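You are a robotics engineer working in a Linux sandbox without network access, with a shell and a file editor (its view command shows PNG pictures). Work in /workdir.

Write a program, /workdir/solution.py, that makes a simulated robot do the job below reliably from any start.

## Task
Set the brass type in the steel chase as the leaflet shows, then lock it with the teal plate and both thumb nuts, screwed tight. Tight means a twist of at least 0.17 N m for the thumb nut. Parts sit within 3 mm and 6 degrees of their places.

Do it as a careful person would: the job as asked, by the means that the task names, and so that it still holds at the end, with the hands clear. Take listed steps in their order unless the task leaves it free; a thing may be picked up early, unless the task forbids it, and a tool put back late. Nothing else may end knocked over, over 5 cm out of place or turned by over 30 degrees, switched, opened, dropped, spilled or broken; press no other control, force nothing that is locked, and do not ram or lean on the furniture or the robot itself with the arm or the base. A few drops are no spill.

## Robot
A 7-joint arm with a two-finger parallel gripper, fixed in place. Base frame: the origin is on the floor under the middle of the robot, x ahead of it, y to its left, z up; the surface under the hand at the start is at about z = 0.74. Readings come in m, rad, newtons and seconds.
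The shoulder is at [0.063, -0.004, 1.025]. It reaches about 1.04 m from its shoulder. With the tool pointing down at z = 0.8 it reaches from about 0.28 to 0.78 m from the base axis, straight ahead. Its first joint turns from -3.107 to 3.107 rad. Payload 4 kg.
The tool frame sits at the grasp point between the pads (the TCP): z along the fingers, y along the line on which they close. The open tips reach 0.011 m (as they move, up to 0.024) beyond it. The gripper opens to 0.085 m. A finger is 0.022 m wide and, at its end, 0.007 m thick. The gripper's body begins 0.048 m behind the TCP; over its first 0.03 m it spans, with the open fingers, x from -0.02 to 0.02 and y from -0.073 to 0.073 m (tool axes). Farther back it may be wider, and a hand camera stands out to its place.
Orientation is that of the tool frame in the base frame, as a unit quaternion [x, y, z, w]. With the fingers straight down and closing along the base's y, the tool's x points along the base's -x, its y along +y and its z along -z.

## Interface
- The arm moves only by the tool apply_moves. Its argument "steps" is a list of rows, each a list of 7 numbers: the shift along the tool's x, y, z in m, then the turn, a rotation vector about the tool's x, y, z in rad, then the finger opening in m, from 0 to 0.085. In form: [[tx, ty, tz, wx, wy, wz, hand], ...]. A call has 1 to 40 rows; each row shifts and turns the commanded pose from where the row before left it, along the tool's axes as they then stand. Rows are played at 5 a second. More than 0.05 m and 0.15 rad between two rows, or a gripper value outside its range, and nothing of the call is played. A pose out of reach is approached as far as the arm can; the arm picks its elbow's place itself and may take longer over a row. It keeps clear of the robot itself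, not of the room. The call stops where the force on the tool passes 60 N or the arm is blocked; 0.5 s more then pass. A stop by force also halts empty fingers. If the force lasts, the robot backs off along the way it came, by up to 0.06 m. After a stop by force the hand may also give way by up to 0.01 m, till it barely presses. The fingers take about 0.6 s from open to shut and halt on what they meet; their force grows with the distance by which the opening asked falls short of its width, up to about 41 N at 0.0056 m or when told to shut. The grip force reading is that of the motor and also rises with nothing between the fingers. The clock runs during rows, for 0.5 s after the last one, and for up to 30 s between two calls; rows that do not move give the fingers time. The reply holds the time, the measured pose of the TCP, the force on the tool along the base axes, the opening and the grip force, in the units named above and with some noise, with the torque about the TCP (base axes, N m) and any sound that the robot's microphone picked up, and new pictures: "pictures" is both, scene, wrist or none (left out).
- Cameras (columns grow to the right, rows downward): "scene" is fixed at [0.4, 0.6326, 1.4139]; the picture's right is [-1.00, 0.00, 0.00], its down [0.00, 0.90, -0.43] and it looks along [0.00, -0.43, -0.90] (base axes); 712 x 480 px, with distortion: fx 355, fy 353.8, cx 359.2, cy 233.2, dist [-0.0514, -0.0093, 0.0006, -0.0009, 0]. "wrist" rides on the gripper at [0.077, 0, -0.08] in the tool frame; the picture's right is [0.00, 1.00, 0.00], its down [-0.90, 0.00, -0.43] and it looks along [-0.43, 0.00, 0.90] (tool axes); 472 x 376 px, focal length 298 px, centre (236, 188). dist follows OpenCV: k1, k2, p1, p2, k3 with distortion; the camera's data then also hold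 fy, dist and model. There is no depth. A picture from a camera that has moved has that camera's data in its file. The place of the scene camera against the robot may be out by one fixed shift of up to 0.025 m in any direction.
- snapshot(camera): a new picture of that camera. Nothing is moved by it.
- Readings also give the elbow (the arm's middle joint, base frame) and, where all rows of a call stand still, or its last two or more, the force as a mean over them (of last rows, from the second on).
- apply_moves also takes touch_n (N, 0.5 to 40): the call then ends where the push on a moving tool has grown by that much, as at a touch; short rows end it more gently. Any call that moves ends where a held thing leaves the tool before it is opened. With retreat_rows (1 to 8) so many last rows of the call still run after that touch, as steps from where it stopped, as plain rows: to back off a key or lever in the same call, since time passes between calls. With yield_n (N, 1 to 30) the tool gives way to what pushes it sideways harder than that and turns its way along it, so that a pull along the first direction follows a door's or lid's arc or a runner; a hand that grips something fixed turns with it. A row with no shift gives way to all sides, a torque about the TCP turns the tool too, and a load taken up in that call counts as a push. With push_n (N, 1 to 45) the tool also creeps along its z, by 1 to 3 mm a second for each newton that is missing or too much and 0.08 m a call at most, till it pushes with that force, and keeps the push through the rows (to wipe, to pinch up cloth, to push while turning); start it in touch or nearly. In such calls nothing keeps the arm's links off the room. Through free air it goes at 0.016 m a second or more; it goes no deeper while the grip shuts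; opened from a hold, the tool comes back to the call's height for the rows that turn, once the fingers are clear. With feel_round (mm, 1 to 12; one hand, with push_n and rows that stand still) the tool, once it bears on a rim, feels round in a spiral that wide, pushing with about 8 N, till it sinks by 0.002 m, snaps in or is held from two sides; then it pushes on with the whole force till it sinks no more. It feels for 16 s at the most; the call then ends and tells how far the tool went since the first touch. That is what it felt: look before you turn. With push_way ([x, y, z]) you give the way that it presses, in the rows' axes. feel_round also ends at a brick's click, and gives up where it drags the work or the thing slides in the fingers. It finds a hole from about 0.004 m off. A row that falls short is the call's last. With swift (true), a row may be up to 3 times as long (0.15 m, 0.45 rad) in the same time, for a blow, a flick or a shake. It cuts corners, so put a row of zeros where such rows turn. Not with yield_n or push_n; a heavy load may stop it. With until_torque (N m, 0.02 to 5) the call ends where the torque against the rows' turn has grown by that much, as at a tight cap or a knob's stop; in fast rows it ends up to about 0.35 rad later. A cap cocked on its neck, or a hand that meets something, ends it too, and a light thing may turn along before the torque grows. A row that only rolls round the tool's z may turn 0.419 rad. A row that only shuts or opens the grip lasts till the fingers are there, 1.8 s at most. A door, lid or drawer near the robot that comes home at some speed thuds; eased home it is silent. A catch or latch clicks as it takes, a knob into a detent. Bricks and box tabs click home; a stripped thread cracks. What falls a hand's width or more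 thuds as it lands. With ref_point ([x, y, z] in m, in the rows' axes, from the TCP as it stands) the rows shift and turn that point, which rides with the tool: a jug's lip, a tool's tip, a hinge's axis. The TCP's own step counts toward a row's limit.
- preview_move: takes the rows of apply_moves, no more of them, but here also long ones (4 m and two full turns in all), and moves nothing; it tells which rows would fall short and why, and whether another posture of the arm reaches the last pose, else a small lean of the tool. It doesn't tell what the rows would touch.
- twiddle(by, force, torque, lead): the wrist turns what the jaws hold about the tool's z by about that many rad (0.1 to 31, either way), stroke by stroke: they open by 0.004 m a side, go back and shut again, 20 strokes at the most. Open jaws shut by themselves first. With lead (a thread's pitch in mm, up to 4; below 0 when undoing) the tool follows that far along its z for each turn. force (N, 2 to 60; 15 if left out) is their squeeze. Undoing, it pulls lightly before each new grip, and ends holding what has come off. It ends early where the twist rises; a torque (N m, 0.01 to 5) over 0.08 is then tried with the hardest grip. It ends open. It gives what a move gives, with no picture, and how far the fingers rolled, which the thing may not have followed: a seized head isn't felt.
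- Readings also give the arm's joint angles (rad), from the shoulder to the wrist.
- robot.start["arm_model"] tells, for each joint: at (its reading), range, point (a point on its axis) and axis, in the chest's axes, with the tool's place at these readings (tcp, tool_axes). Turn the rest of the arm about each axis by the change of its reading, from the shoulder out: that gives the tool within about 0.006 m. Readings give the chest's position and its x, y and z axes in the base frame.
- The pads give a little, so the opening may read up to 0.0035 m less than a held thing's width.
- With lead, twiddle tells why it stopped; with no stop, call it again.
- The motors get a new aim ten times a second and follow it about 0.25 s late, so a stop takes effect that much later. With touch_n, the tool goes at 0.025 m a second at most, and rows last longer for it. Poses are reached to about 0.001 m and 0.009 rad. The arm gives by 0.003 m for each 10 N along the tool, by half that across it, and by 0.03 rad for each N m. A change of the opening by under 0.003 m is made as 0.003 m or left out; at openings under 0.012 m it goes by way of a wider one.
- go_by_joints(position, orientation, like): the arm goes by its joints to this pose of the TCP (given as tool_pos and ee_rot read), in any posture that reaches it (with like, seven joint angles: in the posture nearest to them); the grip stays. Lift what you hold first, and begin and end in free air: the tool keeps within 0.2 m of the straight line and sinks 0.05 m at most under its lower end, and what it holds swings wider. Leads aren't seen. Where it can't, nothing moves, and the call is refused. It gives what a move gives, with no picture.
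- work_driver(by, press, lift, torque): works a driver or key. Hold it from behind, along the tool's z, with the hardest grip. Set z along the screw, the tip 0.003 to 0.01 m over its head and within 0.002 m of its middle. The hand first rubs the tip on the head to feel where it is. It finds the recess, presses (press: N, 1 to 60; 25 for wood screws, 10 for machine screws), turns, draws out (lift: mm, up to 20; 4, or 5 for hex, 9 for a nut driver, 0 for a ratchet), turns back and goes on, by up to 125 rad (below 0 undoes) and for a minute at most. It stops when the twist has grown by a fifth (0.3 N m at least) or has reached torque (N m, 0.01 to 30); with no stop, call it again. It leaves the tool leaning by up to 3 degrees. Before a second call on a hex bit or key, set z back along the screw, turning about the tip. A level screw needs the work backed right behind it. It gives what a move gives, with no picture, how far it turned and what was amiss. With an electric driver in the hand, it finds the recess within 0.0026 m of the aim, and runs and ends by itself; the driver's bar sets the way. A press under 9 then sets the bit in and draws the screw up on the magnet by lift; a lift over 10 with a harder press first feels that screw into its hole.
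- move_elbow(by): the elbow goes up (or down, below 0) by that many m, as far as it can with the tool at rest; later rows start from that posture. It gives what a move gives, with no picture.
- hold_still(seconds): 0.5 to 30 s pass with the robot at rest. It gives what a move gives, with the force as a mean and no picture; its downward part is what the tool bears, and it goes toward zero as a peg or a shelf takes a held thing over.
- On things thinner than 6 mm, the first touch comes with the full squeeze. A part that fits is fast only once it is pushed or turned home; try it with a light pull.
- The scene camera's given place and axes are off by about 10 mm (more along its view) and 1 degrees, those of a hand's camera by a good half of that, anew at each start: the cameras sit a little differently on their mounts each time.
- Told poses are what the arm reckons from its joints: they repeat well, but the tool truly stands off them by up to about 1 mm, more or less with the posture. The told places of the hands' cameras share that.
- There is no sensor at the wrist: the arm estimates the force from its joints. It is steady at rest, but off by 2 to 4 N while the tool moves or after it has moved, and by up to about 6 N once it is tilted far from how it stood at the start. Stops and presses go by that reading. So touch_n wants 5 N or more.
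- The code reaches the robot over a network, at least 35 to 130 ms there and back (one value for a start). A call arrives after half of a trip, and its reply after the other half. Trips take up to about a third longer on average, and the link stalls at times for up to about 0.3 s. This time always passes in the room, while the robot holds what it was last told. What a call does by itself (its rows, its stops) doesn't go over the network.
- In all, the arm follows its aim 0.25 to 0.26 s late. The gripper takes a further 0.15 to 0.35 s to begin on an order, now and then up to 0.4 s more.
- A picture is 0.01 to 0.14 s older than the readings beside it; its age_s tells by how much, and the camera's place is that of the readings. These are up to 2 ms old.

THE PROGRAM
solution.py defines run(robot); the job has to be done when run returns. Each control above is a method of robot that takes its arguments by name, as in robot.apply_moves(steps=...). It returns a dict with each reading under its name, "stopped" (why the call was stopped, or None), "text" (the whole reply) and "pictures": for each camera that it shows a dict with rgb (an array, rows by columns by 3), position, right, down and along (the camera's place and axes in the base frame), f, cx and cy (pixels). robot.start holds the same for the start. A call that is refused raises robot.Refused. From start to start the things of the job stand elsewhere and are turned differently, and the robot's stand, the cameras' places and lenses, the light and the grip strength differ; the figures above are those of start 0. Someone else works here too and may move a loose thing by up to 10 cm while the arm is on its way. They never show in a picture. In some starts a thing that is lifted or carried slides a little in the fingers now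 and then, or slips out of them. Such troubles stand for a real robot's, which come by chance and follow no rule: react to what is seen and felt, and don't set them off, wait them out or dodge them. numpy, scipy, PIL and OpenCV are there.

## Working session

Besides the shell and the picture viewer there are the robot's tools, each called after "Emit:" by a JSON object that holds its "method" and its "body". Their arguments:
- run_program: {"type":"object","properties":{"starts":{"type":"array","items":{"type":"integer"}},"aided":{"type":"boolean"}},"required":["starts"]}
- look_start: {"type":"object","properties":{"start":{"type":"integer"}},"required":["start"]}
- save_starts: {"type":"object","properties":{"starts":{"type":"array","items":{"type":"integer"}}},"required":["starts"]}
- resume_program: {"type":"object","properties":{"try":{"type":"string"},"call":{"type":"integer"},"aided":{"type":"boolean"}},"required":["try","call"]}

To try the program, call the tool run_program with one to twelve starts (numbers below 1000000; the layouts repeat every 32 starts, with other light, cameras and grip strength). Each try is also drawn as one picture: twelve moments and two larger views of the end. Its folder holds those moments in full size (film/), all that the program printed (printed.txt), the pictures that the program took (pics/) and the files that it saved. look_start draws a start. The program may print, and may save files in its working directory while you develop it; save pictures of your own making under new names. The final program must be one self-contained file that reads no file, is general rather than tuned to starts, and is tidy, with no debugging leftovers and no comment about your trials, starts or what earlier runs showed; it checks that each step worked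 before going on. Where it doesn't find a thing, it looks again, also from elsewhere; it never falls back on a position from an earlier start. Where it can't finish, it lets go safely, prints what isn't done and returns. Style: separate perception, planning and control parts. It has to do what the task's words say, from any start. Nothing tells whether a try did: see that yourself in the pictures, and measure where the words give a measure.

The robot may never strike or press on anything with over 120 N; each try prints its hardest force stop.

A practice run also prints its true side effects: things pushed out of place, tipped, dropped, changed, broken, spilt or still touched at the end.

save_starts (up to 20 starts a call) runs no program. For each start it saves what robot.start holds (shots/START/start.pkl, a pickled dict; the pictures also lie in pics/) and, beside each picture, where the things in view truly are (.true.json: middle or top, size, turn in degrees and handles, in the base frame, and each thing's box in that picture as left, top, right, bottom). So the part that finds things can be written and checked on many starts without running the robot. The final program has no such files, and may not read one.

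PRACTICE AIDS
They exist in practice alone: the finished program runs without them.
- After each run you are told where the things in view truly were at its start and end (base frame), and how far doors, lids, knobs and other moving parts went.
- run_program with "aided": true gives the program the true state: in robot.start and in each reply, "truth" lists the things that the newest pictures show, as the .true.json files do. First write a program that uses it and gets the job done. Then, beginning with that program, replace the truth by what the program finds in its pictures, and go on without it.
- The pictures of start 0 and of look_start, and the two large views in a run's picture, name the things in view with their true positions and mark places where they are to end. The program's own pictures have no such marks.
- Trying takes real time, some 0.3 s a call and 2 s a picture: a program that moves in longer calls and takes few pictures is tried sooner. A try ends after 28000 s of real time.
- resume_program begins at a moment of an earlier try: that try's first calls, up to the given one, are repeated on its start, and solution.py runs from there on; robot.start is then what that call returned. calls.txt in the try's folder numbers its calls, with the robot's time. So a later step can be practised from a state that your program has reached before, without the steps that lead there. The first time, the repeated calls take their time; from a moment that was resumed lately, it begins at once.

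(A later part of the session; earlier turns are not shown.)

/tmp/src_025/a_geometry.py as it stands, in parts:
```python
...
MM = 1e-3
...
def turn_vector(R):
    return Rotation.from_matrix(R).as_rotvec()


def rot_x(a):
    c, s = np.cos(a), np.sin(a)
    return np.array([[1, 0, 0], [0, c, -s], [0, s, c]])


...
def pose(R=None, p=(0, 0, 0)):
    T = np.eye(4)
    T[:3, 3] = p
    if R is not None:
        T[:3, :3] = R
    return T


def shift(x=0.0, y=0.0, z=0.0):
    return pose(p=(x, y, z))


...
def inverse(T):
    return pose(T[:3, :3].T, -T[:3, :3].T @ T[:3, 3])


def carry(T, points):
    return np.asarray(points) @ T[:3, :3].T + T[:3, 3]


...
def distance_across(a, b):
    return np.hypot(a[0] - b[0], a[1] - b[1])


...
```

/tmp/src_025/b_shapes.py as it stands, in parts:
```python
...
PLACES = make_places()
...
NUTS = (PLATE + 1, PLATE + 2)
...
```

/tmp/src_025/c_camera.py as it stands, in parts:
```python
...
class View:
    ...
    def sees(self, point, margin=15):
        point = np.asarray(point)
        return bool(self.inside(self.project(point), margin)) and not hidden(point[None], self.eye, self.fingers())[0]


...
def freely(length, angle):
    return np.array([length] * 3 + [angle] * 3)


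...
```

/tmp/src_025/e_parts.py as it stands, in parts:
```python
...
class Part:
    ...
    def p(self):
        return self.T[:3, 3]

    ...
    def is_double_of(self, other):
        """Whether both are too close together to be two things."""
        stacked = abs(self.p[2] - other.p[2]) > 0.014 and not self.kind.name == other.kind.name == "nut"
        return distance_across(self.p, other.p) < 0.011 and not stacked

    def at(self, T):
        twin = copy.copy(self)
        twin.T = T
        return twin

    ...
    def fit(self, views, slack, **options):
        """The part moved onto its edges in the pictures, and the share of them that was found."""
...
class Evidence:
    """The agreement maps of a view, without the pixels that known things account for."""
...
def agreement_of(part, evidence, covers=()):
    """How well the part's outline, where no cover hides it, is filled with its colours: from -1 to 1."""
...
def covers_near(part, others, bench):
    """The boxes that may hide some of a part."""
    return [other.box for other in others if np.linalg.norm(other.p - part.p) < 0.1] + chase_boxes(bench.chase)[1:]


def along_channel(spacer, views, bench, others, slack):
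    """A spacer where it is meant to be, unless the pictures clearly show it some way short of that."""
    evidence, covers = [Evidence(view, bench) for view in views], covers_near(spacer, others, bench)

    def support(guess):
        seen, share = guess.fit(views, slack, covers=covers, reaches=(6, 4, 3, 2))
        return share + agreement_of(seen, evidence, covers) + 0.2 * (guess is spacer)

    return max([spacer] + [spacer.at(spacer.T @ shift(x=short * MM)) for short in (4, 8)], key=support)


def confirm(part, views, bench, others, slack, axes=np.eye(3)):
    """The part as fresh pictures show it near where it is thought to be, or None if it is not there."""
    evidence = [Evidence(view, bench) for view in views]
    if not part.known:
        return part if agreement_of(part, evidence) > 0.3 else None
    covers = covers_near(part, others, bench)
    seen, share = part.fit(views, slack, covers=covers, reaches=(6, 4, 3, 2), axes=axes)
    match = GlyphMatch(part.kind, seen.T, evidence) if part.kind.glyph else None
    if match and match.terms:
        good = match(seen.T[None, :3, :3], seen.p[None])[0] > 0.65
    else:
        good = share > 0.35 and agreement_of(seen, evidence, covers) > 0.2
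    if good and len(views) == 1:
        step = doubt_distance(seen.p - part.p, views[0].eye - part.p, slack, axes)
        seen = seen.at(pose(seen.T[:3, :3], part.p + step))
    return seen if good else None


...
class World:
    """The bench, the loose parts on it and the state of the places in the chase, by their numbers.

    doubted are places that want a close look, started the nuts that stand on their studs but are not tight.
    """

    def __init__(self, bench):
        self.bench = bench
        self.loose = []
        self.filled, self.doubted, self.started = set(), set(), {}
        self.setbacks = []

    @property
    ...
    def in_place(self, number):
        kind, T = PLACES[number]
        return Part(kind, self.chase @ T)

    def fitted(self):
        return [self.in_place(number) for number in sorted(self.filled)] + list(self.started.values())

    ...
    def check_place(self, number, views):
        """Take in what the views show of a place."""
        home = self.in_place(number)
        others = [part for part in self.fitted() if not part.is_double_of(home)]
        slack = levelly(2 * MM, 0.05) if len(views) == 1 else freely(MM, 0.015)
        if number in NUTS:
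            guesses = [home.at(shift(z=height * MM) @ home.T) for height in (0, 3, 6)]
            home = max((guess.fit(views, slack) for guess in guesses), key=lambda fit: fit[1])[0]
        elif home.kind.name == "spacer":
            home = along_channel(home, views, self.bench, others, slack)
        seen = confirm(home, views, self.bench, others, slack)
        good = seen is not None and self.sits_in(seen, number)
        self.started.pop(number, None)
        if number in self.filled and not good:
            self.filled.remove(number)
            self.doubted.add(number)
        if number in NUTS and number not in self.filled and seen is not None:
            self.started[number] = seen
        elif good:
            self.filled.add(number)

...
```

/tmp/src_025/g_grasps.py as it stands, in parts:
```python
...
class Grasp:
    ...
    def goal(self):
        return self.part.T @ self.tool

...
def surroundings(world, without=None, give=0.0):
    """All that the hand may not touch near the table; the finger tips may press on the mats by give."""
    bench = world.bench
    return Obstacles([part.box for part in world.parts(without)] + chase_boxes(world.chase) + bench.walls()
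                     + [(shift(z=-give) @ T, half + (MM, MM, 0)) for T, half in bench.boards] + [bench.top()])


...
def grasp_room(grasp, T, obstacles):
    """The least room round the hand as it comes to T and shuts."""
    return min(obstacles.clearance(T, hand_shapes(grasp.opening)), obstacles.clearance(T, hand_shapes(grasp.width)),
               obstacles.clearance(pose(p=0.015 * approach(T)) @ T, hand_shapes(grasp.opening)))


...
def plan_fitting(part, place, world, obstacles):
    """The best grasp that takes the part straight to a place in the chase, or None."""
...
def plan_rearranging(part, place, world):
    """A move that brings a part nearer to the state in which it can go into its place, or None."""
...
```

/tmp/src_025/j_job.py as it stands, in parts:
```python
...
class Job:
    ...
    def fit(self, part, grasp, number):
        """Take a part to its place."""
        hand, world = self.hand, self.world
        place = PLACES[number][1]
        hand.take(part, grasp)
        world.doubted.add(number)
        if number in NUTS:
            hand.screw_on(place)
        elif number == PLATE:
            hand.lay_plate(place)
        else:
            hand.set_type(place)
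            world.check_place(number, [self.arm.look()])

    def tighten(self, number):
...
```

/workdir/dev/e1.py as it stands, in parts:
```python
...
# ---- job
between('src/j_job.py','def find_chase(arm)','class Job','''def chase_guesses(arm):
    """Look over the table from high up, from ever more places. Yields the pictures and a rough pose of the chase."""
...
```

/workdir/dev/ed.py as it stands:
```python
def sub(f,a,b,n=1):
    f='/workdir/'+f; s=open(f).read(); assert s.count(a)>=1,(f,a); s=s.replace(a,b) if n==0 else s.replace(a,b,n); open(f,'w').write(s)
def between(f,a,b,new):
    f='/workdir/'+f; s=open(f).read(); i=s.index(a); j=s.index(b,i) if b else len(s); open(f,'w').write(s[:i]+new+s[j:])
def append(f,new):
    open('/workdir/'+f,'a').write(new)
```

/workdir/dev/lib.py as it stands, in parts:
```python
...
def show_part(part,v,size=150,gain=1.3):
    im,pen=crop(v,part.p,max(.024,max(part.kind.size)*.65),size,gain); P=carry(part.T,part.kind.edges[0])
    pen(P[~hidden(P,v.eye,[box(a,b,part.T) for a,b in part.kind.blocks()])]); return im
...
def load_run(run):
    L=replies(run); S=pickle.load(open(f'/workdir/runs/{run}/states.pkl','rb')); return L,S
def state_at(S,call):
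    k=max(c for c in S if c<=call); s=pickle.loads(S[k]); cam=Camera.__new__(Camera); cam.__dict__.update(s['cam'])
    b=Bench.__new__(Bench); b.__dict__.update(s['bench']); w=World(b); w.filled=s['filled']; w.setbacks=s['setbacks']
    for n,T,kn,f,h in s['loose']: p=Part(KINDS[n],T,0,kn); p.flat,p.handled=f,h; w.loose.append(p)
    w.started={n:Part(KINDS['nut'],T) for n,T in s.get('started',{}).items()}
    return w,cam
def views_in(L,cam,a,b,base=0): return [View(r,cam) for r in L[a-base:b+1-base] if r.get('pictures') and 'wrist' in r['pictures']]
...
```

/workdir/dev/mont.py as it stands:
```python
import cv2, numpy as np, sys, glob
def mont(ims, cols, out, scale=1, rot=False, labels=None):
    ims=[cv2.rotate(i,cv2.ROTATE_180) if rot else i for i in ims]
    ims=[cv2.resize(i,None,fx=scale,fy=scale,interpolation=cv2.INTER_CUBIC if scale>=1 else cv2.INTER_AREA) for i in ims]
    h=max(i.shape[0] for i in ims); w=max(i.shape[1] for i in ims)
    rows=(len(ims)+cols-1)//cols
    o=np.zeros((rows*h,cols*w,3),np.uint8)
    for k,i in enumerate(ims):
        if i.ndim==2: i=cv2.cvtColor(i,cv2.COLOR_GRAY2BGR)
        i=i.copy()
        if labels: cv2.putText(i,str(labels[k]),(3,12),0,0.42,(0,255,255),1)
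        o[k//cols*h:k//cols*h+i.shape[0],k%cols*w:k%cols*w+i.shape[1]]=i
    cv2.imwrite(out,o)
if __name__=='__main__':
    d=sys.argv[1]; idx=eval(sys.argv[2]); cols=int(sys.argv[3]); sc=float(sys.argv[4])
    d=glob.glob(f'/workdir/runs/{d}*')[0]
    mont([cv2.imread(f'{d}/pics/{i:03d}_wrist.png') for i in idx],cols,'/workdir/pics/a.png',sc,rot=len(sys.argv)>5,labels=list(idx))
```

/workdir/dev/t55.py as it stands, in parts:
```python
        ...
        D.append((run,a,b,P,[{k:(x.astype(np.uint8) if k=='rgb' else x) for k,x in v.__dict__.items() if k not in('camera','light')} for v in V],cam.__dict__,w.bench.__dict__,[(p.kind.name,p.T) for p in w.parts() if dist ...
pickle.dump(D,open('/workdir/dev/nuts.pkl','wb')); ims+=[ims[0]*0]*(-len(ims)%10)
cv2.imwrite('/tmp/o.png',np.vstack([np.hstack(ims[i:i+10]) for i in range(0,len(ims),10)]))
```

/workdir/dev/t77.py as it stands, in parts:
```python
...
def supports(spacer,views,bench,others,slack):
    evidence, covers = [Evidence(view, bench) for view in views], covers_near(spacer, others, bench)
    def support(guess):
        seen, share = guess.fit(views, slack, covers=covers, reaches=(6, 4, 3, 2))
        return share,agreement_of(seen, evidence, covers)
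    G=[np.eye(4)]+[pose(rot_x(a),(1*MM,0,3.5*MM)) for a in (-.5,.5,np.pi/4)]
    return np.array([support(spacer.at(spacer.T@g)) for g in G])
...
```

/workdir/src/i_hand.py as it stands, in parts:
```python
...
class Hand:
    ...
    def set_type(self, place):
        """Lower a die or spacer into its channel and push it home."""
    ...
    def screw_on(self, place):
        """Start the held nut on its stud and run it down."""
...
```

```bash
cd /workdir; sed -n 312,368p src/e_parts.py; cat dev/hook.py; cat dev/t72.py
```

```text
    scores = skin_scores(kind.coarse_skin, Rs, ps, evidence)[0]
    return scores.max(), pose(Rs[scores.argmax()], ps[scores.argmax()])


def doubt_of(kind, T, evidence):
    """What a guess has to make up for by its size alone."""
    return 0.4 * skin_scores(kind.coarse_skin, T[None, :3, :3], T[None, :3, 3], evidence)[1, 0]


def merit(part, evidence):
    return part.score - doubt_of(part.kind, part.T, evidence)


def nut_on_rim(die, evidence, bench):
    """The nut that stands on its rim, if that explains the pictures far better than an unread die does."""
    kind = KINDS["nut"]
    start = rough_poses(kind, rot_y(np.pi / 2), die.p, evidence, bench)[1]
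    nut = Part(kind, *polish(kind, start, evidence, levelly(2 * MM, 0.12))[:2])
    is_better = nut.score > 1.05 * die.score and agreement_of(nut, evidence) > agreement_of(die, evidence) + 0.25
    return nut if is_better else None


def best_guess(spot, rests, evidence, bench):
    """The die or spacer that best explains the pictures round a spot, if it lies about as one of the rests; or None."""
    guesses = sorted(((*rough_poses(kind, rest, spot, evidence, bench), kind) for kind, rest in rests),
                     key=lambda guess: -guess[0])
    fits = []
    for score, T, kind in guesses[:7]:
        if score > max(0.5 * guesses[0][0], 0):
            spread = freely(0.012 * max(kind.size) ** 0.4, 0.003 / max(kind.size))
            spread[3:5] = 0.003 / min(kind.size[:2])
            fits.append((kind, *climb(lambda Rs, ps: skin_scores(kind.coarse_skin, Rs, ps, evidence)[0], T, spread)))
    parts = []
    fits = sorted(((score - doubt_of(kind, T, evidence), kind, T) for kind, T, score in fits), key=lambda fit: -fit[0])
    likely = [fit for fit in fits[:4] if fit[0] >= fits[0][0] - 0.4 * abs(fits[0][0])]
    likely += [fit for fit in fits[len(likely):] if fit[1].name == "border" and fit[2][2, 2] > 0.8]
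    for score, kind, T in likely:
        part = read_die(kind, T, evidence) if kind.glyph else None
        if part is None:
            T, score, _ = polish(kind, T, evidence, freely(MM, 0.05))
            part = Part(kind, T, score, known=not kind.glyph)
        parts.append(part)
    return max(parts, key=lambda part: merit(part, evidence), default=None)


def identify(spot, evidence, bench):
    """The die, spacer or nut that best explains the pictures round a spot, or None."""
    kinds = [KINDS[name] for name in ("K", "border", "spacer")]
    best = best_guess(spot, [(kind, rest) for kind in kinds for rest in kind.rests], evidence, bench)
    if best is None:
        return read_nut(spot, evidence, bench)
    if bench.is_on_chase(best.p):
        wedged = best_guess(best.p, [(kind, rest) for kind in kinds for rest in kind.edge_rests], evidence, bench)
        best = max(best, wedged or best, key=lambda part: merit(part, evidence))
    if best.known:
        return best
    nut = read_nut(best.p, evidence, bench)
import pickle, time, traceback, sys, os
np.set_printoptions(precision=1,suppress=True,linewidth=200)
LOG=[]; TAG=[None]; DEV=open('dev.txt','w',buffering=1); T0=time.process_time(); BASE=[0]; STATES={}
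def dv(*a): print('#%d'%(len(LOG)-1+BASE[0]),*a,file=DEV)
_note=Arm.note
def _n(self,reply):
    reply['tag']=TAG[0]; LOG.append(reply); _note(self,reply); self.force=np.array(reply['contact_force'])
    if reply.get('stopped'): dv('   STOP',TAG[0],reply['stopped'][:150],'F',reply['contact_force'],'p',self.T[:3,3]*1000)
    for k in reply:
        if ('out of reach' in k or 'short' in k) and TAG[0]!='raise_elbow': dv('   SHORT',k,reply[k])
Arm.note=_n
def save_log(): pickle.dump(LOG,open('log.pkl','wb')); pickle.dump(STATES,open('states.pkl','wb'))
def pd(p):
    if p is None: return 'None'
    t=np.degrees(min(np.arccos(np.clip(T[2,2],-1,1)) for T in p.poses()))
    return '%s%s@%s t%.0f%s'%(p.kind.name,'' if p.known else '?',(p.p*1000).round().astype(int),t,'f' if p.flat else '')
def err(A,B): E=inverse(A)@B; return '%s %s'%(E[:3,3]*1000,np.degrees(turn_vector(E[:3,:3])))
def lean(T): return int(np.degrees(np.arccos(min(1,-T[2,2]))))
def spy(cls,name,before=None,after=None):
    f=getattr(cls,name)
    def g(self,*a,**k):
        old=TAG[0]; TAG[0]=name; m=before(self,*a) if before else None
        try: r=f(self,*a,**k)
        finally: TAG[0]=old
        if after: after(self,r,m,*a)
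        return r
    setattr(cls,name,g)
def _st(job,n):
    STATES[len(LOG)-1+BASE[0]]=pickle.dumps(dict(bench=job.world.bench.__dict__,cam=job.arm.camera.__dict__,filled=job.world.filled,setbacks=job.world.setbacks,doubted=job.world.doubted,started={n:p.T for n,p in job.world.started.items()},
        loose=[(p.kind.name,p.T,p.known,p.flat,p.handled) for p in job.world.loose],aim=job.arm.aim))
    dv('== place',n,PLACES[n][0].name,'cpu %.0f'%(time.process_time()-T0))
def restore(robot,path,call):
    s=pickle.loads(pickle.load(open(path+'/states.pkl','rb'))[call]); BASE[0]=call
    cam=Camera.__new__(Camera); cam.__dict__.update(s['cam']); arm=Arm.__new__(Arm); arm.robot,arm.camera,arm.aim=robot,cam,s['aim']; arm.note(robot.start)
    b=Bench.__new__(Bench); b.__dict__.update(s['bench']); w=World(b); w.filled=s['filled']; w.setbacks=s['setbacks']
    for n,T,k,f,h in s['loose']: p=Part(KINDS[n],T,0,k); p.flat,p.handled=f,h; w.loose.append(p)
    w.doubted=s.get('doubted',set()); w.started={n:Part(KINDS['nut'],T) for n,T in s.get('started',{}).items()}
    return Job(arm,w)
spy(Job,'advance',_st); spy(Arm,'raise_elbow')
spy(Job,'examine',None,lambda s,r,m,p:dv(' examine',pd(p),'->',pd(r),'d',(r.p-p.p)*1000 if r else ''))
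spy(Job,'search',lambda s,p:dv(' search',p*1000),lambda s,r,m,p:dv('  found',[pd(q) for q in s.world.loose if distance_across(q.p,p)<.14]))
spy(Job,'first_survey',None,lambda s,r,m,v:dv('survey',len(s.world.loose),[pd(q) for q in s.world.loose]))
spy(Job,'sweep',lambda s:dv('sweep'))
NM=[0]; MAXM=[14]
def _mis(s,m):
    dv(' MISHAP',m); NM[0]+=1
    if NM[0]>MAXM[0]: raise GiveUp('dev: too many mishaps')
spy(Job,'recover',_mis)
spy(Hand,'hover_over',None,lambda s,r,m,p,g:dv(' hover',err(g.part.T,r.part.T),'lean',lean(g.goal),'spare',round(g.spare*1000)))
spy(Hand,'take',None,lambda s,r,m,p,g:dv(' took w%.1f'%(s.width*1000),err(inverse(g.tool),s.held.T),'F',s.arm.force))
spy(Hand,'put_down',None,lambda s,r,m,e:dv(' put',pd(e),'lean',lean(s.arm.T)))
spy(Hand,'bring',lambda s,p:(s.held.T,s.world.chase),lambda s,r,m,p:dv(' bring hold',err(pose(p=m[0][:3,3]),pose(s.held.T[:3,:3]@m[0][:3,:3].T,s.held.p)),'chase',err(m[1]@p,s.world.chase@p)))
for n in('set_type','lay_plate','screw_on','tighten','unscrew'): spy(Hand,n)
spy(Hand,'shove',lambda s,a,b,o:dv(' shove',a[:3,3]*1000,b[:3,3]*1000,'lean',lean(a)))
spy(Arm,'go_by_joints',lambda s,T:dv(' BYJOINTS',s.joints))
_call=Arm.call
def _c(s,control,**k):
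    def f(**k):
        try: return control(**k)
        except s.robot.Refused as e: dv('  REFUSED',e); raise
    return _call(s,f,**k)
Arm.call=_c
spy(World,'check_place',lambda s,n,v:n in s.filled,lambda s,r,m,n,v:dv('  UNFILLED',n) if m and n not in s.filled else None)
spy(Hand,'find_studs',None,lambda s,r,m,p,rim:dv(' studs h %.1f'%(1000*(s.height_over(p)-rim)),s.arm.reply.get('the tool went since the first touch'),s.arm.force))
spy(Hand,'let_go',lambda s,x:dv(' let go F',s.arm.force,'p',s.arm.T[:3,3]*1000))
spy(Arm,'twiddle',None,lambda s,r,m,*a:dv(' twiddle',r,s.T[:3,3]*1000,{k:v for k,v in s.reply.items() if k not in ('text','pictures','truth','tag','elbow','joint angles','chest position','chest axes','ee_rot','time_s','tool_pos','contact_force','finger_force','mean force','stopped')}))
_sits=World.sits_in
def _s(w,p,n):
    r=_sits(w,p,n)
    if not r or n>=PLATE or TAG[0] not in('search','examine','sweep'): dv(' check',n,r,err(w.in_place(n).T,max(p.poses(),key=lambda T:np.trace(T[:3,:3].T@w.in_place(n).T[:3,:3]))))
    return r
World.sits_in=_s
_run=run
def guarded(f):
    def g(robot):
        try: f(robot)
        except Exception: traceback.print_exc(file=sys.stdout)
        save_log(); print('calls',len(LOG),'cpu %.0f'%(time.process_time()-T0))
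    return g
from lib import *
L,S=load_run('023_start50')
for k in [k for k in sorted(S) if 497<k<620]:
    w,cam=state_at(S,k); P=w.part_at(np.array([.475,.043,0]),.02); t=time.time()
    m=plan_rearranging(P,PLACES[8][1],w)
    print(k,P.kind.name,P.p,np.degrees(P.tilt).round(),m and (m[0].goal[:3,3],m[0].goal[:3,2],m[0].goal[:3,1],m[0].goal[2,3]-tip_reach(.02),m[0].width,round(m[0].excess,4),m[0].spare,m[1].p),round(time.time()-t,1))
```

```bash
cd /workdir; cp -r src /tmp/src_027; python3 - <<'E'
import sys; sys.path.insert(0,'/workdir/dev')
from ed import *
between('src/e_parts.py','def along_channel(','def confirm(','''def spacer_in_channel(spacer, views, bench, others, slack):
    """A spacer where it is meant to be, unless the pictures show it some way short of that or wedged on an edge."""
    evidence, covers = [Evidence(view, bench) for view in views], covers_near(spacer, others, bench)
    guesses = [(np.eye(4), 0.2), (shift(x=4 * MM), 0.0), (shift(x=8 * MM), 0.0)]
    if len(views) > 1:
        guesses += [(pose(rot_x(roll), (gap * MM, 0, 3.5 * MM)), 0.25)
                    for roll in (-0.5, 0.5, np.pi / 4) for gap in (1, 3.5)]

    def support(guess):
        seen, share = spacer.at(spacer.T @ guess[0]).fit(views, slack, covers=covers, reaches=(6, 4, 3, 2))
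        return share + agreement_of(seen, evidence, covers) + guess[1]

    return spacer.at(spacer.T @ max(guesses, key=support)[0])


''')
sub('src/e_parts.py','home = along_channel(home,','home = spacer_in_channel(home,')
E
grep -n "def confirm" -B22 src/e_parts.py | head -40; cat dev/ed.py; sed -n 1,260p src/a_geometry.py | grep -n "def hand_boxes" -A45
```

```text
507-
508-
509-def covers_near(part, others, bench):
510-    """The boxes that may hide some of a part."""
511-    return [other.box for other in others if np.linalg.norm(other.p - part.p) < 0.1] + chase_boxes(bench.chase)[1:]
512-
513-
514-def spacer_in_channel(spacer, views, bench, others, slack):
515-    """A spacer where it is meant to be, unless the pictures show it some way short of that or wedged on an edge."""
516-    evidence, covers = [Evidence(view, bench) for view in views], covers_near(spacer, others, bench)
517-    guesses = [(np.eye(4), 0.2), (shift(x=4 * MM), 0.0), (shift(x=8 * MM), 0.0)]
518-    if len(views) > 1:
519-        guesses += [(pose(rot_x(roll), (gap * MM, 0, 3.5 * MM)), 0.25)
520-                    for roll in (-0.5, 0.5, np.pi / 4) for gap in (1, 3.5)]
521-
522-    def support(guess):
523-        seen, share = spacer.at(spacer.T @ guess[0]).fit(views, slack, covers=covers, reaches=(6, 4, 3, 2))
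524-        return share + agreement_of(seen, evidence, covers) + guess[1]
525-
526-    return spacer.at(spacer.T @ max(guesses, key=support)[0])
527-
528-
529:def confirm(part, views, bench, others, slack, axes=np.eye(3)):
def sub(f,a,b,n=1):
    f='/workdir/'+f; s=open(f).read(); assert s.count(a)>=1,(f,a); s=s.replace(a,b) if n==0 else s.replace(a,b,n); open(f,'w').write(s)
def between(f,a,b,new):
    f='/workdir/'+f; s=open(f).read(); i=s.index(a); j=s.index(b,i) if b else len(s); open(f,'w').write(s[:i]+new+s[j:])
def append(f,new):
    open('/workdir/'+f,'a').write(new)
183:def hand_boxes(opening):
184-    return finger_boxes(opening) + [box(low, high) for low, high in HAND_BLOCKS]
185-
186-
187-def finger_lines(opening):
188-    """The edges of the pads that the wrist camera sees."""
189-    tip, lines = tip_reach(opening), []
190-    top, w = tip - PAD_LENGTH, PAD_HALF
191-    for s in (-1, 1):
192-        face, front, inner, outer = [s * (opening / 2 + d * MM) for d in (-0.42, 0, 0.8, 5.85)]
193-        lines += [((w, inner, top), (w, inner, tip - 0.004)), ((w, outer, top), (w, outer, tip - 0.004)),
194-                  ((w, inner, top), (w, outer, top)), ((-w, face, top), (-w, face, tip - 0.004)),
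195-                  ((-0.007, face, tip), (0.007, face, tip)),
196-                  ((0.0095, front, tip - 0.0018), (0.0095, outer, tip - 0.0018))]
197-    return np.array(lines) + (0.7 * MM, 0, 0)
198-
199-
200-def joint_angles(T):
201-    """The joints for this tool pose with the elbow up, or None where it is out of reach."""
202-    wrist = T[:3, 3] - HAND * T[:3, 2] - SHOULDER
203-    d = np.linalg.norm(wrist)
204-    if not UPPER_ARM - FOREARM < d < UPPER_ARM + FOREARM:
205-        return None
206-    elbow = np.pi - np.arccos((UPPER_ARM ** 2 + FOREARM ** 2 - d * d) / (2 * UPPER_ARM * FOREARM))
207-    lift = np.arccos(wrist[2] / d) - np.arccos((UPPER_ARM ** 2 + d * d - FOREARM ** 2) / (2 * UPPER_ARM * d))
208-    pan = np.arctan2(wrist[1], wrist[0])
209-    M = (rot_z(pan) @ rot_y(lift + elbow)).T @ T[:3, :3] @ np.diag([-1.0, -1.0, 1.0])
210-    return np.array([pan, lift, 0, elbow, -np.arctan2(M[1, 2], M[0, 2]), np.arccos(np.clip(M[2, 2], -1, 1)),
211-                     -np.arctan2(M[2, 1], -M[2, 0])])
212-
213-
214-def joint_room(T):
215-    """How far the joints stay from their limits, a stretched arm and a straight wrist at this pose."""
216-    q = joint_angles(T)
217-    if q is None:
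218-        return -1.0
219-    return min(q[3] - 0.25, 2.53 - q[3], q[5] - 0.15, 2.04 - q[5], 2.4 - abs(q[4]), (3.0 - abs(q[6])) / 2)
220-
221-
222-def reachable(T):
223-    return joint_room(T) > 0.1
224-
225-
226-# =============================================================================
227-# Shapes: the chase (x along the channels from their closed end, z up from their floor)
228-# =============================================================================
```

```bash
cd /workdir/dev; sed -i 's/G=\[np.eye(4)\]+\[pose(rot_x(a),(1\*MM,0,3.5\*MM)) for a in (-.5,.5,np.pi\/4)\]/G=[np.eye(4)]+[pose(rot_x(a),(g*MM,0,3.5*MM)) for a in (-.5,.5,np.pi\/4) for g in (1,3.5)]/' t77.py; ls ../runs | tail -30; (time python3 t77.py 027_start54 027_start55 027_start56 027_start63 > /tmp/a.txt) 2>&1 | grep real & (python3 t77.py 027_start53 027_start57 027_start58 027_start59 027_start60 027_start61 > /tmp/b.txt); wait; cat /tmp/a.txt /tmp/b.txt
```

```text
023_start38
023_start41
023_start43
023_start47
023_start49
023_start50
024_start50
025_start100
025_start101
025_start102
025_start103
025_start104
025_start105
025_start106
025_start107
025_start108
025_start109
025_start110
025_start111
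026_start106
027_start53
027_start54
027_start55
027_start56
027_start57
027_start58
027_start59
027_start60
027_start61
027_start63
real	4m34.983s
303 95
ok  (0, np.float64(-0.13247737738214016), 'start55', 823, 6, 3, array([0.63, 0.08]), array([0.53, 0.05]))
ok  (0, np.float64(-0.13395097213403262), 'start55', 823, 13, 3, array([0.59, 0.08]), array([0.5 , 0.03]))
ok  (0, np.float64(-0.172428734957075), 'start54', 935, 7, 4, array([0.62, 0.78]), array([0.58, 0.64]))
ok  (0, np.float64(-0.18446632940072494), 'start63', 916, 0, 3, array([0.64, 0.71]), array([0.62, 0.55]))
ok  (0, np.float64(-0.18456393598478993), 'start55', 807, 13, 4, array([0.6 , 0.16]), array([0.52, 0.06]))
bad (33, np.float64(-0.12973085290454045), 'start63', 466, 7, 2, array([0.49, 0.71]), array([0.54, 0.53]))
bad (33, np.float64(-0.10167116140463572), 'start63', 430, 7, 4, array([0.41, 0.77]), array([0.42, 0.66]))
bad (33, np.float64(-0.016465531982799764), 'start63', 440, 7, 3, array([0.46, 0.68]), array([0.48, 0.64]))
bad (33, np.float64(0.001834453288356519), 'start55', 516, 7, 3, array([0.56, 0.81]), array([0.59, 0.79]))
bad (29, np.float64(0.15547762165300538), 'start56', 1020, 0, 2, array([0.59, 0.69]), array([0.72, 0.72]))
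bad (33, np.float64(0.16815835448996008), 'start55', 410, 7, 4, array([0.5 , 0.78]), array([0.75, 0.7 ]))
bad (33, np.float64(0.17837928242327084), 'start55', 449, 7, 3, array([0.51, 0.75]), array([0.68, 0.76]))
bad (33, np.float64(0.1983808110240517), 'start55', 507, 7, 4, array([0.48, 0.73]), array([0.73, 0.69]))
bad (32, np.float64(0.2003183185468569), 'start55', 762, 7, 4, array([0.57, 0.78]), array([0.88, 0.67]))
bad (29, np.float64(0.2029892045235835), 'start56', 242, 0, 3, array([0.57, 0.7 ]), array([0.84, 0.63]))
[-0.696 -0.465 -0.265] [0.164 0.357 0.537]
368 9
ok  (0, np.float64(-0.08568579109610663), 'start58', 321, 0, 3, array([0.68, 0.71]), array([0.47, 0.83]))
ok  (0, np.float64(-0.20768826896596515), 'start58', 300, 0, 4, array([0.77, 0.75]), array([0.58, 0.74]))
ok  (0, np.float64(-0.23598153828015556), 'start59', 992, 6, 4, array([0.69, 0.78]), array([0.59, 0.65]))
ok  (0, np.float64(-0.2615779958879694), 'start53', 800, 0, 4, array([0.62, 0.63]), array([0.58, 0.41]))
ok  (0, np.float64(-0.2869231834159667), 'start57', 793, 0, 2, array([0.89, 0.59]), array([0.59, 0.61]))
bad (28, np.float64(-0.03689747934775989), 'start60', 161, 6, 4, array([0.41, 0.75]), array([0.48, 0.64]))
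bad (27, np.float64(0.015530367278336454), 'start60', 319, 6, 4, array([0.4 , 0.71]), array([0.53, 0.59]))
bad (28, np.float64(0.08415663514170824), 'start60', 100, 6, 2, array([0.41, 0.64]), array([0.48, 0.65]))
bad (28, np.float64(0.09178141814587915), 'start60', 145, 6, 4, array([0.46, 0.66]), array([0.49, 0.72]))
bad (28, np.float64(0.11018727505073134), 'start60', 154, 6, 3, array([0.46, 0.65]), array([0.51, 0.71]))
bad (28, np.float64(0.14971929417180063), 'start60', 216, 6, 4, array([0.61, 0.65]), array([0.78, 0.63]))
bad (28, np.float64(0.15991048471307967), 'start60', 90, 6, 4, array([0.5 , 0.73]), array([0.69, 0.7 ]))
bad (27, np.float64(0.3353810562074462), 'start60', 335, 6, 3, array([0.42, 0.71]), array([0.71, 0.75]))
bad (27, np.float64(0.35317315002000216), 'start60', 328, 6, 3, array([0.4 , 0.75]), array([0.74, 0.76]))
[-0.664 -0.497 -0.342] [-0.016  0.11   0.346]
```

```bash
cd /workdir/dev; cat > t78.py <<'E'
from lib import *
ims=[]
for run,k,n in (('027_start63',430,7),('027_start60',161,6)):
    L,S=load_run(run); g=[i for i in range(k,k+9) if L[i]['tag'] in('examine','search')]
    w,cam=state_at(S,k); V=views_in(L,cam,k,k+8); home=w.in_place(n); V=[v for v in V if v.sees(home.p)][:4]
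    t=[t for i in g for t in L[i].get('truth') or [] if 'spacer' in t['name'] and distance_across(t['centre'],home.p)<.004][-1]
    print(t, carry(inverse(home.T),np.array(t['centre'])))
    others=[p for p in w.fitted() if not p.is_double_of(home)]
    ev,cov=[Evidence(v,w.bench) for v in V],covers_near(home,others,w.bench)
    for roll in (0,-.5,.5,np.pi/4):
      for sl in (freely(MM,.015),freely(1.5*MM,.1)):
        G=home.at(home.T@pose(rot_x(roll),(MM*(roll!=0),0,3.5*MM*(roll!=0))))
        s,sh=G.fit(V,sl,covers=cov,reaches=(6,4,3,2)); E=inverse(home.T)@s.T
        print(round(roll,2),round(sh,2),round(agreement_of(s,ev,cov),2),E[:3,3]*1000,np.degrees(turn_vector(E[:3,:3])))
    row=[show_part(home,v,260) for v in V]; row+=[row[0]*0]*(4-len(row)); ims.append(np.hstack(row))
cv2.imwrite('/tmp/v.png',np.vstack(ims))
E
python3 t78.py
```

```text
{'name': 'spacer block', 'centre': [0.561, 0.196, 0.767], 'size': [0.014, 0.02, 0.02], 'yaw': 72.0, 'tilt': 57, 'foot_top_z': [0.752, 0.782]} [ 0.001 -0.002  0.005]
0 0.41 0.77 [ 1.087 -0.366  0.618] [0.352 0.188 0.163]
0 0.41 0.79 [ 1.316 -0.338  0.486] [ 5.811 -1.983 -2.397]
-0.5 0.36 0.71 [ 0.841 -1.978  2.632] [-28.678   0.507  -0.258]
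-0.5 0.51 0.72 [ 0.453 -1.946  2.045] [-35.898   6.605  -1.619]
0.5 0.33 0.72 [ 0.64  -1.818  3.664] [28.78  -0.191  0.687]
0.5 0.45 0.74 [ 0.665 -1.683  3.364] [25.914 -2.956  8.255]
0.79 0.42 0.66 [ 1.391 -1.261  4.824] [44.695 -0.097 -0.07 ]
0.79 0.47 0.65 [ 1.972 -1.826  5.859] [32.989 -3.587  7.196]
{'name': 'spacer block', 'centre': [0.649, -0.064, 0.762], 'size': [0.014, 0.02, 0.02], 'yaw': 0.0, 'tilt': 62, 'foot_top_z': [0.752, 0.773]} [ 0.002 -0.     0.001]
0 0.41 0.75 [-1.162 -0.003 -1.304] [-0.098 -0.614 -0.146]
0 0.42 0.75 [-0.995  0.275 -1.345] [-1.363 -5.552 -0.16 ]
-0.5 0.46 0.59 [2.345 0.926 3.16 ] [-29.698  -0.049   0.072]
-0.5 0.45 0.61 [2.387 1.02  2.61 ] [-32.875  -2.953  -0.774]
0.5 0.46 0.53 [2.304 1.481 3.414] [29.667 -0.625 -0.273]
0.5 0.48 0.51 [2.268 1.404 4.185] [31.907 -4.876 -1.935]
0.79 0.48 0.64 [1.987 1.231 1.833] [46.58  -0.044 -0.219]
0.79 0.47 0.65 [2.196 1.377 2.269] [50.108 -2.787  0.448]
```

View /tmp/v.png

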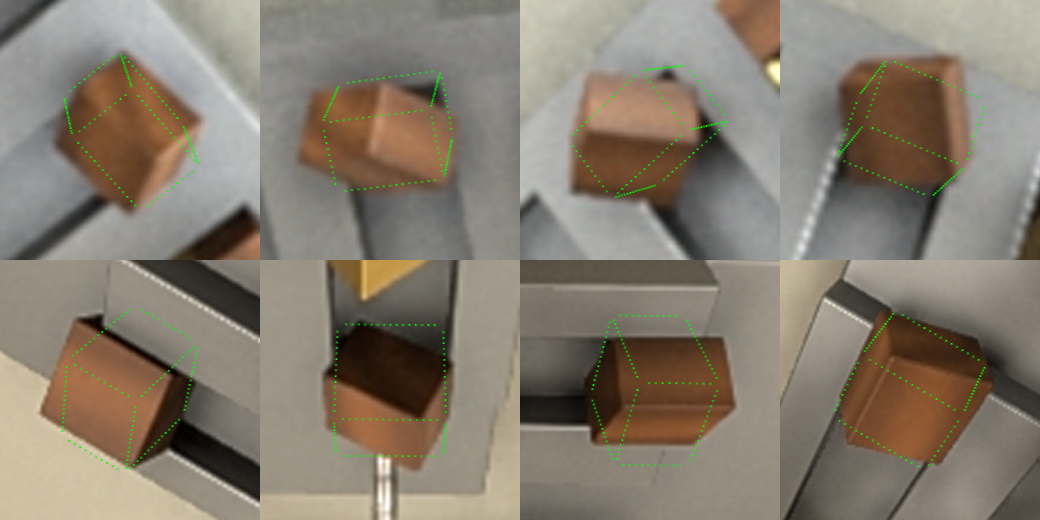

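```bash
cd /workdir/dev; cat > t79.py <<'E'
from lib import *
for run in ('027_start53','027_start60'):
    L,S=load_run(run); w,cam=state_at(S,max(S))
    for n in range(17):
        w.filled=set(range(n)); p=w.in_place(n); p.flat=True; w.loose=[p]; w.setbacks=[]
        g=plan_fitting(p,PLACES[n][1],w,surroundings(w,p))
        print(n,p.kind.name,g and (g.spare,round(grasp_room(g,g.goal,surroundings(w,p))*1000,1)),end='; ')
    print()
E
python3 t79.py; cd ..; sed -n 150,186p src/a_geometry.py; sed -n 226,260p src/a_geometry.py
```

```text
0 spacer (0.012, np.float64(3.0)); 1 K None; 2 N None; 3 A None; 4 H None; 5 T None; 6 spacer None; 7 spacer (0.007, np.float64(2.3)); 8 heart None; 9 U None; 10 O None; 11 Y None; 12 leaf None; 13 spacer None; 14 border (0.007, np.float64(2.3)); 15 star None; 16 border (0.007, np.float64(2.3)); 
0 spacer (0.012, np.float64(3.0)); 1 K None; 2 N None; 3 A None; 4 H None; 5 T None; 6 spacer None; 7 spacer (0.007, np.float64(2.3)); 8 heart None; 9 U None; 10 O None; 11 Y None; 12 leaf None; 13 spacer None; 14 border (0.007, np.float64(2.2)); 15 star None; 16 border (0.007, np.float64(2.3)); 
# =============================================================================
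# Shapes: the robot
# =============================================================================

DOWN = np.diag([-1.0, 1.0, -1.0])
SHOULDER = np.array([0.06, 0.0, 1.0248])
UPPER_ARM, FOREARM, HAND = 0.4207, 0.3144, 0.3095
WIDE_OPEN = 0.085
CAMERA_MOUNT = pose(np.array([[0, 1, 0], [-0.9029, 0, -0.4298], [-0.4298, 0, 0.9029]]).T, (0.0769, 0, -0.0795))
PAD_HALF, PAD_LENGTH = 0.011, 0.0374

# Knuckles, palm and wrist, the block on the palm's back, the camera and the housing above it.
HAND_BLOCKS = (((-0.02, -0.068, -0.1), (0.02, 0.068, -0.045)), ((-0.044, -0.044, -0.36), (0.044, 0.044, -0.078)),
               ((-0.058, -0.025, -0.145), (0, 0.025, -0.095)), ((0.04, -0.02, -0.125), (0.105, 0.02, -0.068)),
               ((0, -0.05, -0.185), (0.08, 0.05, -0.135)))


def tip_reach(opening):
    """How far the finger tips stand beyond the TCP."""
    return 0.024 - 0.05715 + np.sqrt(0.05715 ** 2 - (opening / 2 - 0.0062) ** 2)


def finger_boxes(opening, T=np.eye(4), margin=0.0):
    """Both fingers: pad, the rib behind it and the links above."""
    tip, m, boxes = tip_reach(opening), margin, []
    for s in (-1, 1):
        y = opening / 2
        boxes += [box((-PAD_HALF - m, s * (y - m / 3), tip - 0.04), (PAD_HALF + m, s * (y + 0.0075 + m), tip + m), T),
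                  box((-0.008 - m, s * (y + 0.004), tip - 0.04), (0.008 + m, s * (y + 0.012 + m), tip - 0.007 + m), T),
                  box((-0.019 - m, s * (y - m / 3), tip - 0.09), (0.019 + m, s * (y + 0.032 + m), tip - 0.031 + m), T)]
    return boxes


def hand_boxes(opening):
    return finger_boxes(opening) + [box(low, high) for low, high in HAND_BLOCKS]


# =============================================================================
# Shapes: the chase (x along the channels from their closed end, z up from their floor)
# =============================================================================

TABLE_Z = 0.74
CHASE_BACK, RAIL_END, CHASE_END, CHASE_HALF = 0.0112, 0.1232, 0.1805, 0.0595
ROW_PITCH, CHANNEL, RAIL_HEIGHT, CHASE_BASE = 0.03775, 0.0215, 0.008, 0.012
CHASE_MIDDLE = ((CHASE_END - CHASE_BACK) / 2, 0, 0)
STUD_X, STUD_Y, STUD_RADIUS, STUD_HEIGHT = 0.1627, 0.03715, 0.003, 0.018


def chase_shape():
    """The chase's edges and the boxes that it is made of."""
    ys = [-CHASE_HALF] + [k * ROW_PITCH + s * CHANNEL / 2 for k in (-1, 0, 1) for s in (-1, 1)] + [CHASE_HALF]
    top = [(-CHASE_BACK, ys[0])]
    for i in range(0, 8, 2):
        top += [(0, ys[i - 1]), (0, ys[i])] if i else []
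        top += [(RAIL_END, ys[i]), (RAIL_END, ys[i + 1])]
    top += [(-CHASE_BACK, ys[-1])]
    apron = [(RAIL_END, ys[0]), (CHASE_END, ys[0]), (CHASE_END, ys[-1]), (RAIL_END, ys[-1])]
    lines = loop_lines(top, RAIL_HEIGHT) + loop_lines(top, -0.4 * MM)[2:-1] + loop_lines(apron, -0.7 * MM)[1:]
    boxes = [((-CHASE_BACK, ys[0], -CHASE_BASE), (CHASE_END, ys[-1], 0)),
             ((-CHASE_BACK, ys[0], -MM), (0, ys[-1], RAIL_HEIGHT))]
    boxes += [((-MM, ys[i], -MM), (RAIL_END, ys[i + 1], RAIL_HEIGHT)) for i in range(0, 8, 2)]
    return lines, boxes


CHASE_LINES, CHASE_BLOCKS = chase_shape()
STUD_BLOCKS = [((STUD_X - STUD_RADIUS, y - STUD_RADIUS, 0), (STUD_X + STUD_RADIUS, y + STUD_RADIUS, STUD_HEIGHT))
               for y in (STUD_Y, -STUD_Y)]
CHASE_EDGES = along_lines(CHASE_LINES, 3 * MM)


def chase_boxes(chase):
    return [box(low, high, chase) for low, high in CHASE_BLOCKS + STUD_BLOCKS]
```

```bash
cd /workdir/dev; cat > t79.py <<'E'
from lib import *
for run in ('027_start53','027_start60'):
    L,S=load_run(run); w,cam=state_at(S,max(S))
    for n in (1,6,7,11,13,15):
        w.filled=set(range(n)); p=w.in_place(n); p.flat=True; w.loose=[p]; w.setbacks=[]; t=time.time()
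        m=plan_rearranging(p,PLACES[n][1],w); g=m and m[0]
        print(n,p.kind.name,g and (g.spare,round(grasp_room(g,g.goal,surroundings(w,p))*1000,1),(inverse(p.T)@g.goal)[:3,3]*1000,g.goal[2,2].round(2)),round(time.time()-t,1))
E
python3 t79.py
```

```text
1 K (0.012, np.float64(2.2), array([ 4.   , -0.   , 23.374]), np.float64(-1.0)) 0.5
6 spacer (0.012, np.float64(1.5), array([ 8.   ,  0.   , 23.374]), np.float64(-1.0)) 0.6
7 spacer (0.007, np.float64(1.5), array([ 0.   ,  0.   , 23.374]), np.float64(-1.0)) 0.4
11 Y (0.007, np.float64(2.3), array([ 4.   ,  0.   , 23.374]), np.float64(-1.0)) 0.5
13 spacer (0.007, np.float64(1.5), array([ 8.   ,  0.   , 23.374]), np.float64(-1.0)) 0.5
15 star (0.007, np.float64(1.9), array([ 4.   , -0.   , 23.374]), np.float64(-1.0)) 0.4
1 K (0.012, np.float64(2.2), array([ 4.   ,  0.   , 23.374]), np.float64(-1.0)) 0.5
6 spacer (0.012, np.float64(1.5), array([ 8.   , -0.   , 23.374]), np.float64(-1.0)) 0.5
7 spacer (0.007, np.float64(1.5), array([ 0.   , -0.   , 23.374]), np.float64(-1.0)) 0.4
11 Y (0.007, np.float64(2.2), array([ 4.   ,  0.   , 23.374]), np.float64(-1.0)) 0.5
13 spacer (0.007, np.float64(1.5), array([ 8.   ,  0.   , 23.374]), np.float64(-1.0)) 0.6
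15 star (0.007, np.float64(1.9), array([ 4.   ,  0.   , 23.374]), np.float64(-1.0)) 0.5
```

```bash
cd /workdir; cp /tmp/src_027/e_parts.py src/e_parts.py; python3 - <<'E'
import sys; sys.path.insert(0,'/workdir/dev')
from ed import *
sub('src/e_parts.py','''    doubted are places that want a close look, started the nuts that stand on their studs but are not tight.
''','''    doubted are places that want a close look, pushed_home those in which the hand has let go of a part,
    started the nuts that stand on their studs but are not tight.
''')
sub('src/e_parts.py','''        self.filled, self.doubted, self.started = set(), set(), {}''','''        self.filled, self.doubted, self.pushed_home, self.started = set(), set(), set(), {}''')
sub('src/e_parts.py','''        """Take in what the views show of a place."""
        home = self.in_place(number)
''','''        """Take in what the views show of a place. A spacer shows too little to count unless the hand has set it."""
        home = self.in_place(number)
        if home.kind.name == "spacer" and number not in self.pushed_home:
            return
''')
sub('src/j_job.py','''        world.doubted.add(number)
        if number in NUTS:
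            hand.screw_on(place)''','''        world.doubted.add(number)
        world.pushed_home.discard(number)
        if number in NUTS:
            hand.screw_on(place)''')
sub('src/j_job.py','''            hand.set_type(place)
''','''            hand.set_type(place)
            world.pushed_home.add(number)
''')
sub('dev/hook.py',"w.doubted=s.get('doubted',set());","w.pushed_home=set(w.filled); w.doubted=s.get('doubted',set());")
sub('dev/lib.py',"w.filled=s['filled']; w.setbacks=s['setbacks']","w.filled=s['filled']; w.pushed_home=set(w.filled); w.setbacks=s['setbacks']")
E
cd dev; for s in 54 55 56; do echo == $s; grep -n -i -B1 -A6 "forced drop" ../runs/027_start$s/dev.txt | grep -A7 -B2 -i "spacer slipped" | cut -c1-260 | head -40; done
```

```text
== 54
7-#87  took w20.0 [ 0.5  0.  -0.5] [ 0.  -0.4 -0. ] F [ 0.6  0.1 -1.6]
8:#87  FORCED DROP 3
9-#89  MISHAP the spacer slipped out of the fingers
10-#89  search [599.9 189.5 824.3]
11-#99   found ['H@[468 221 751] t0f', 'spacer@[561 120 761] t59']
12-#99 == place 0 spacer cpu 48
13-#106  examine spacer@[600 197 762] t0 -> None d 
14-#106 == place 0 spacer cpu 50
--
24-#145  took w20.0 [-0.2  0.  -0.5] [ 0.  -0.3  0. ] F [ 0.1  0.4 -2.8]
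--
129-#452  took w20.0 [ 0.6  0.  -0.3] [-0.  -0.3 -0. ] F [ 1.8  1.2 -0.7]
130:#453  FORCED DROP 0
131-#455  MISHAP the spacer slipped out of the fingers
132-#455  search [600.6  81.3 823.2]
133-#465  check 0 True [ 0.1  0.1 -0.3] [ 0.1 -0.   0. ]
134-#465  check 1 True [ 0.1 -0.2  0.3] [ 0.1  0.5 -0.1]
135-#465  check 2 True [ 0.4 -0.1  0.1] [-0.2  0.2  0.1]
136-#465  check 3 True [ 0.  -0.3  0.1] [0.1 0.4 0.1]
--
144-#481  took w20.0 [-0.5  0.   0.3] [-0.  0.  0.] F [ 0.6  0.2 -0.5]
145:#482  FORCED DROP 2
146-#484  MISHAP the spacer slipped out of the fingers
147-#484  search [562.  189.7 822.5]
148-#494  check 0 True [ 0.2  0.4 -1. ] [ 0.2 -0.1 -0.4]
149-#494  check 1 True [ 0.1  0.2 -0.1] [-0.   0.4  0.1]
150-#494  check 2 True [ 0.4  0.  -0. ] [-0.1  0.1  0.1]
151-#494  check 3 True [ 0.1 -0.1 -0.1] [-0.3 -0.2  0.2]
--
187-#594  took w20.0 [-1.   0.  -0.4] [ 0.   0.2 -0. ] F [ 0.7 -0.9 -3. ]
--
272-#824  took w20.0 [ 0.7  0.  -0.6] [ 0.  0. -0.] F [ 2.2 -1.9 -0.6]
273:#824  FORCED DROP 3
274-#826  MISHAP the spacer slipped out of the fingers
275-#826  search [561.   81.7 822.3]
276-#835  check 0 True [ 0.2  0.3 -0.4] [ 0.1 -0.2  0.1]
277-#835  check 1 True [-0.1  0.3 -0.2] [0.2 0.9 0.4]
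278-#835  check 2 True [0.5 0.4 0. ] [-0.1  0.1  0.2]
279-#835  check 3 True [ 0.1 -0.  -0.1] [-0.3  0.6  0.1]
--
== 55
65-#279  took w20.0 [-0.1  0.  -0.6] [ 0.  -0.1  0. ] F [-1.7 -0.2  1. ]
66:#279  FORCED DROP 1
67-#281  MISHAP the spacer slipped out of the fingers
68-#281  search [512.1 138.1 822.7]
69-#290  check 0 True [ 0.1 -0.2  0.8] [ 0.3 -0.1 -0.2]
70-#290  check 1 True [ 0.1 -0.1  1.2] [ 0.3 -0.2 -0.2]
71-#290  check 2 True [ 0.1 -0.2  1.1] [-0.1  0.2 -0.4]
72-#290  check 3 True [ 0.1 -0.1  0.9] [-0.2 -0.1  0.2]
--
109-#406  took w20.0 [0.8 0.  0.8] [-0.  -0.2 -0. ] F [ 0.3  1.2 -1.8]
--
209-#595  took w20.0 [ 0.   0.  -0.2] [-0.  0. -0.] F [ 0.8 -0.1 -0.9]
210:#595  FORCED DROP 0
211-#597  MISHAP the spacer slipped out of the fingers
212-#597  search [510.3  29.3 822.4]
213-#607  check 0 True [ 0.8 -0.2  0.6] [0.2 0.1 0. ]
214-#607  check 1 True [0.5 0.  1.5] [0.5 0.5 0.2]
215-#607  check 2 True [ 0.7 -0.2  1.4] [-0.4  0.9 -0.2]
216-#607  check 3 True [ 0.4 -0.2  0.9] [-0.7  0.5 -0.2]
--
326-#803  took w53.9 [-0.  -0.2  0.6] [-0.  0. -0.] F [ 0.6 -0.1 -2.6]
== 56
7-#86  took w20.2 [-0.3  0.  -0.2] [-0.   0.1  0. ] F [-0.5 -0.6 -0.4]
8:#86  FORCED DROP 0
9-#88  MISHAP the spacer slipped out of the fingers
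10-#88  search [600.4 188.  822.3]
11-#97  check 0 False [ 2.   1.3 -0.5] [-0.3  0.4 -0.1]
12-#97   found ['star@[477 241 751] t0f', 'spacer@[600 192 764] t32']
13-#97 == place 0 spacer cpu 49
14-#104  check 0 False [3.8 1.5 0.3] [-0.4  0.4 -0.2]
--
197-#670  took w20.2 [0.3 0.  0.4] [-0.   0.1  0. ] F [ 1.  -1.8 -1.4]
--
347-#877  took w20.2 [-0.1  0.   0.4] [ 0.   0.4 -0. ] F [ 0.8 -0.8 -0.4]
348:#878  FORCED DROP 2
349-#880  MISHAP the spacer slipped out of the fingers
350-#880  search [561.7  78.  820.1]
351-#890  check 0 False [0.2 0.3 2.7] [-0.   0.2  0. ]
352-#890   UNFILLED 0
353-#890  check 1 True [ 0.2 -0.   0.3] [0.6 1.  0.2]
354-#890  check 2 True [ 0.4 -0.2  0.3] [-0.2  0.9 -0.5]
--
422-#1008  took w20.2 [ 1.   0.  -0.1] [ 0.  -0.3 -0. ] F [-0.4  0.  -2.5]
```

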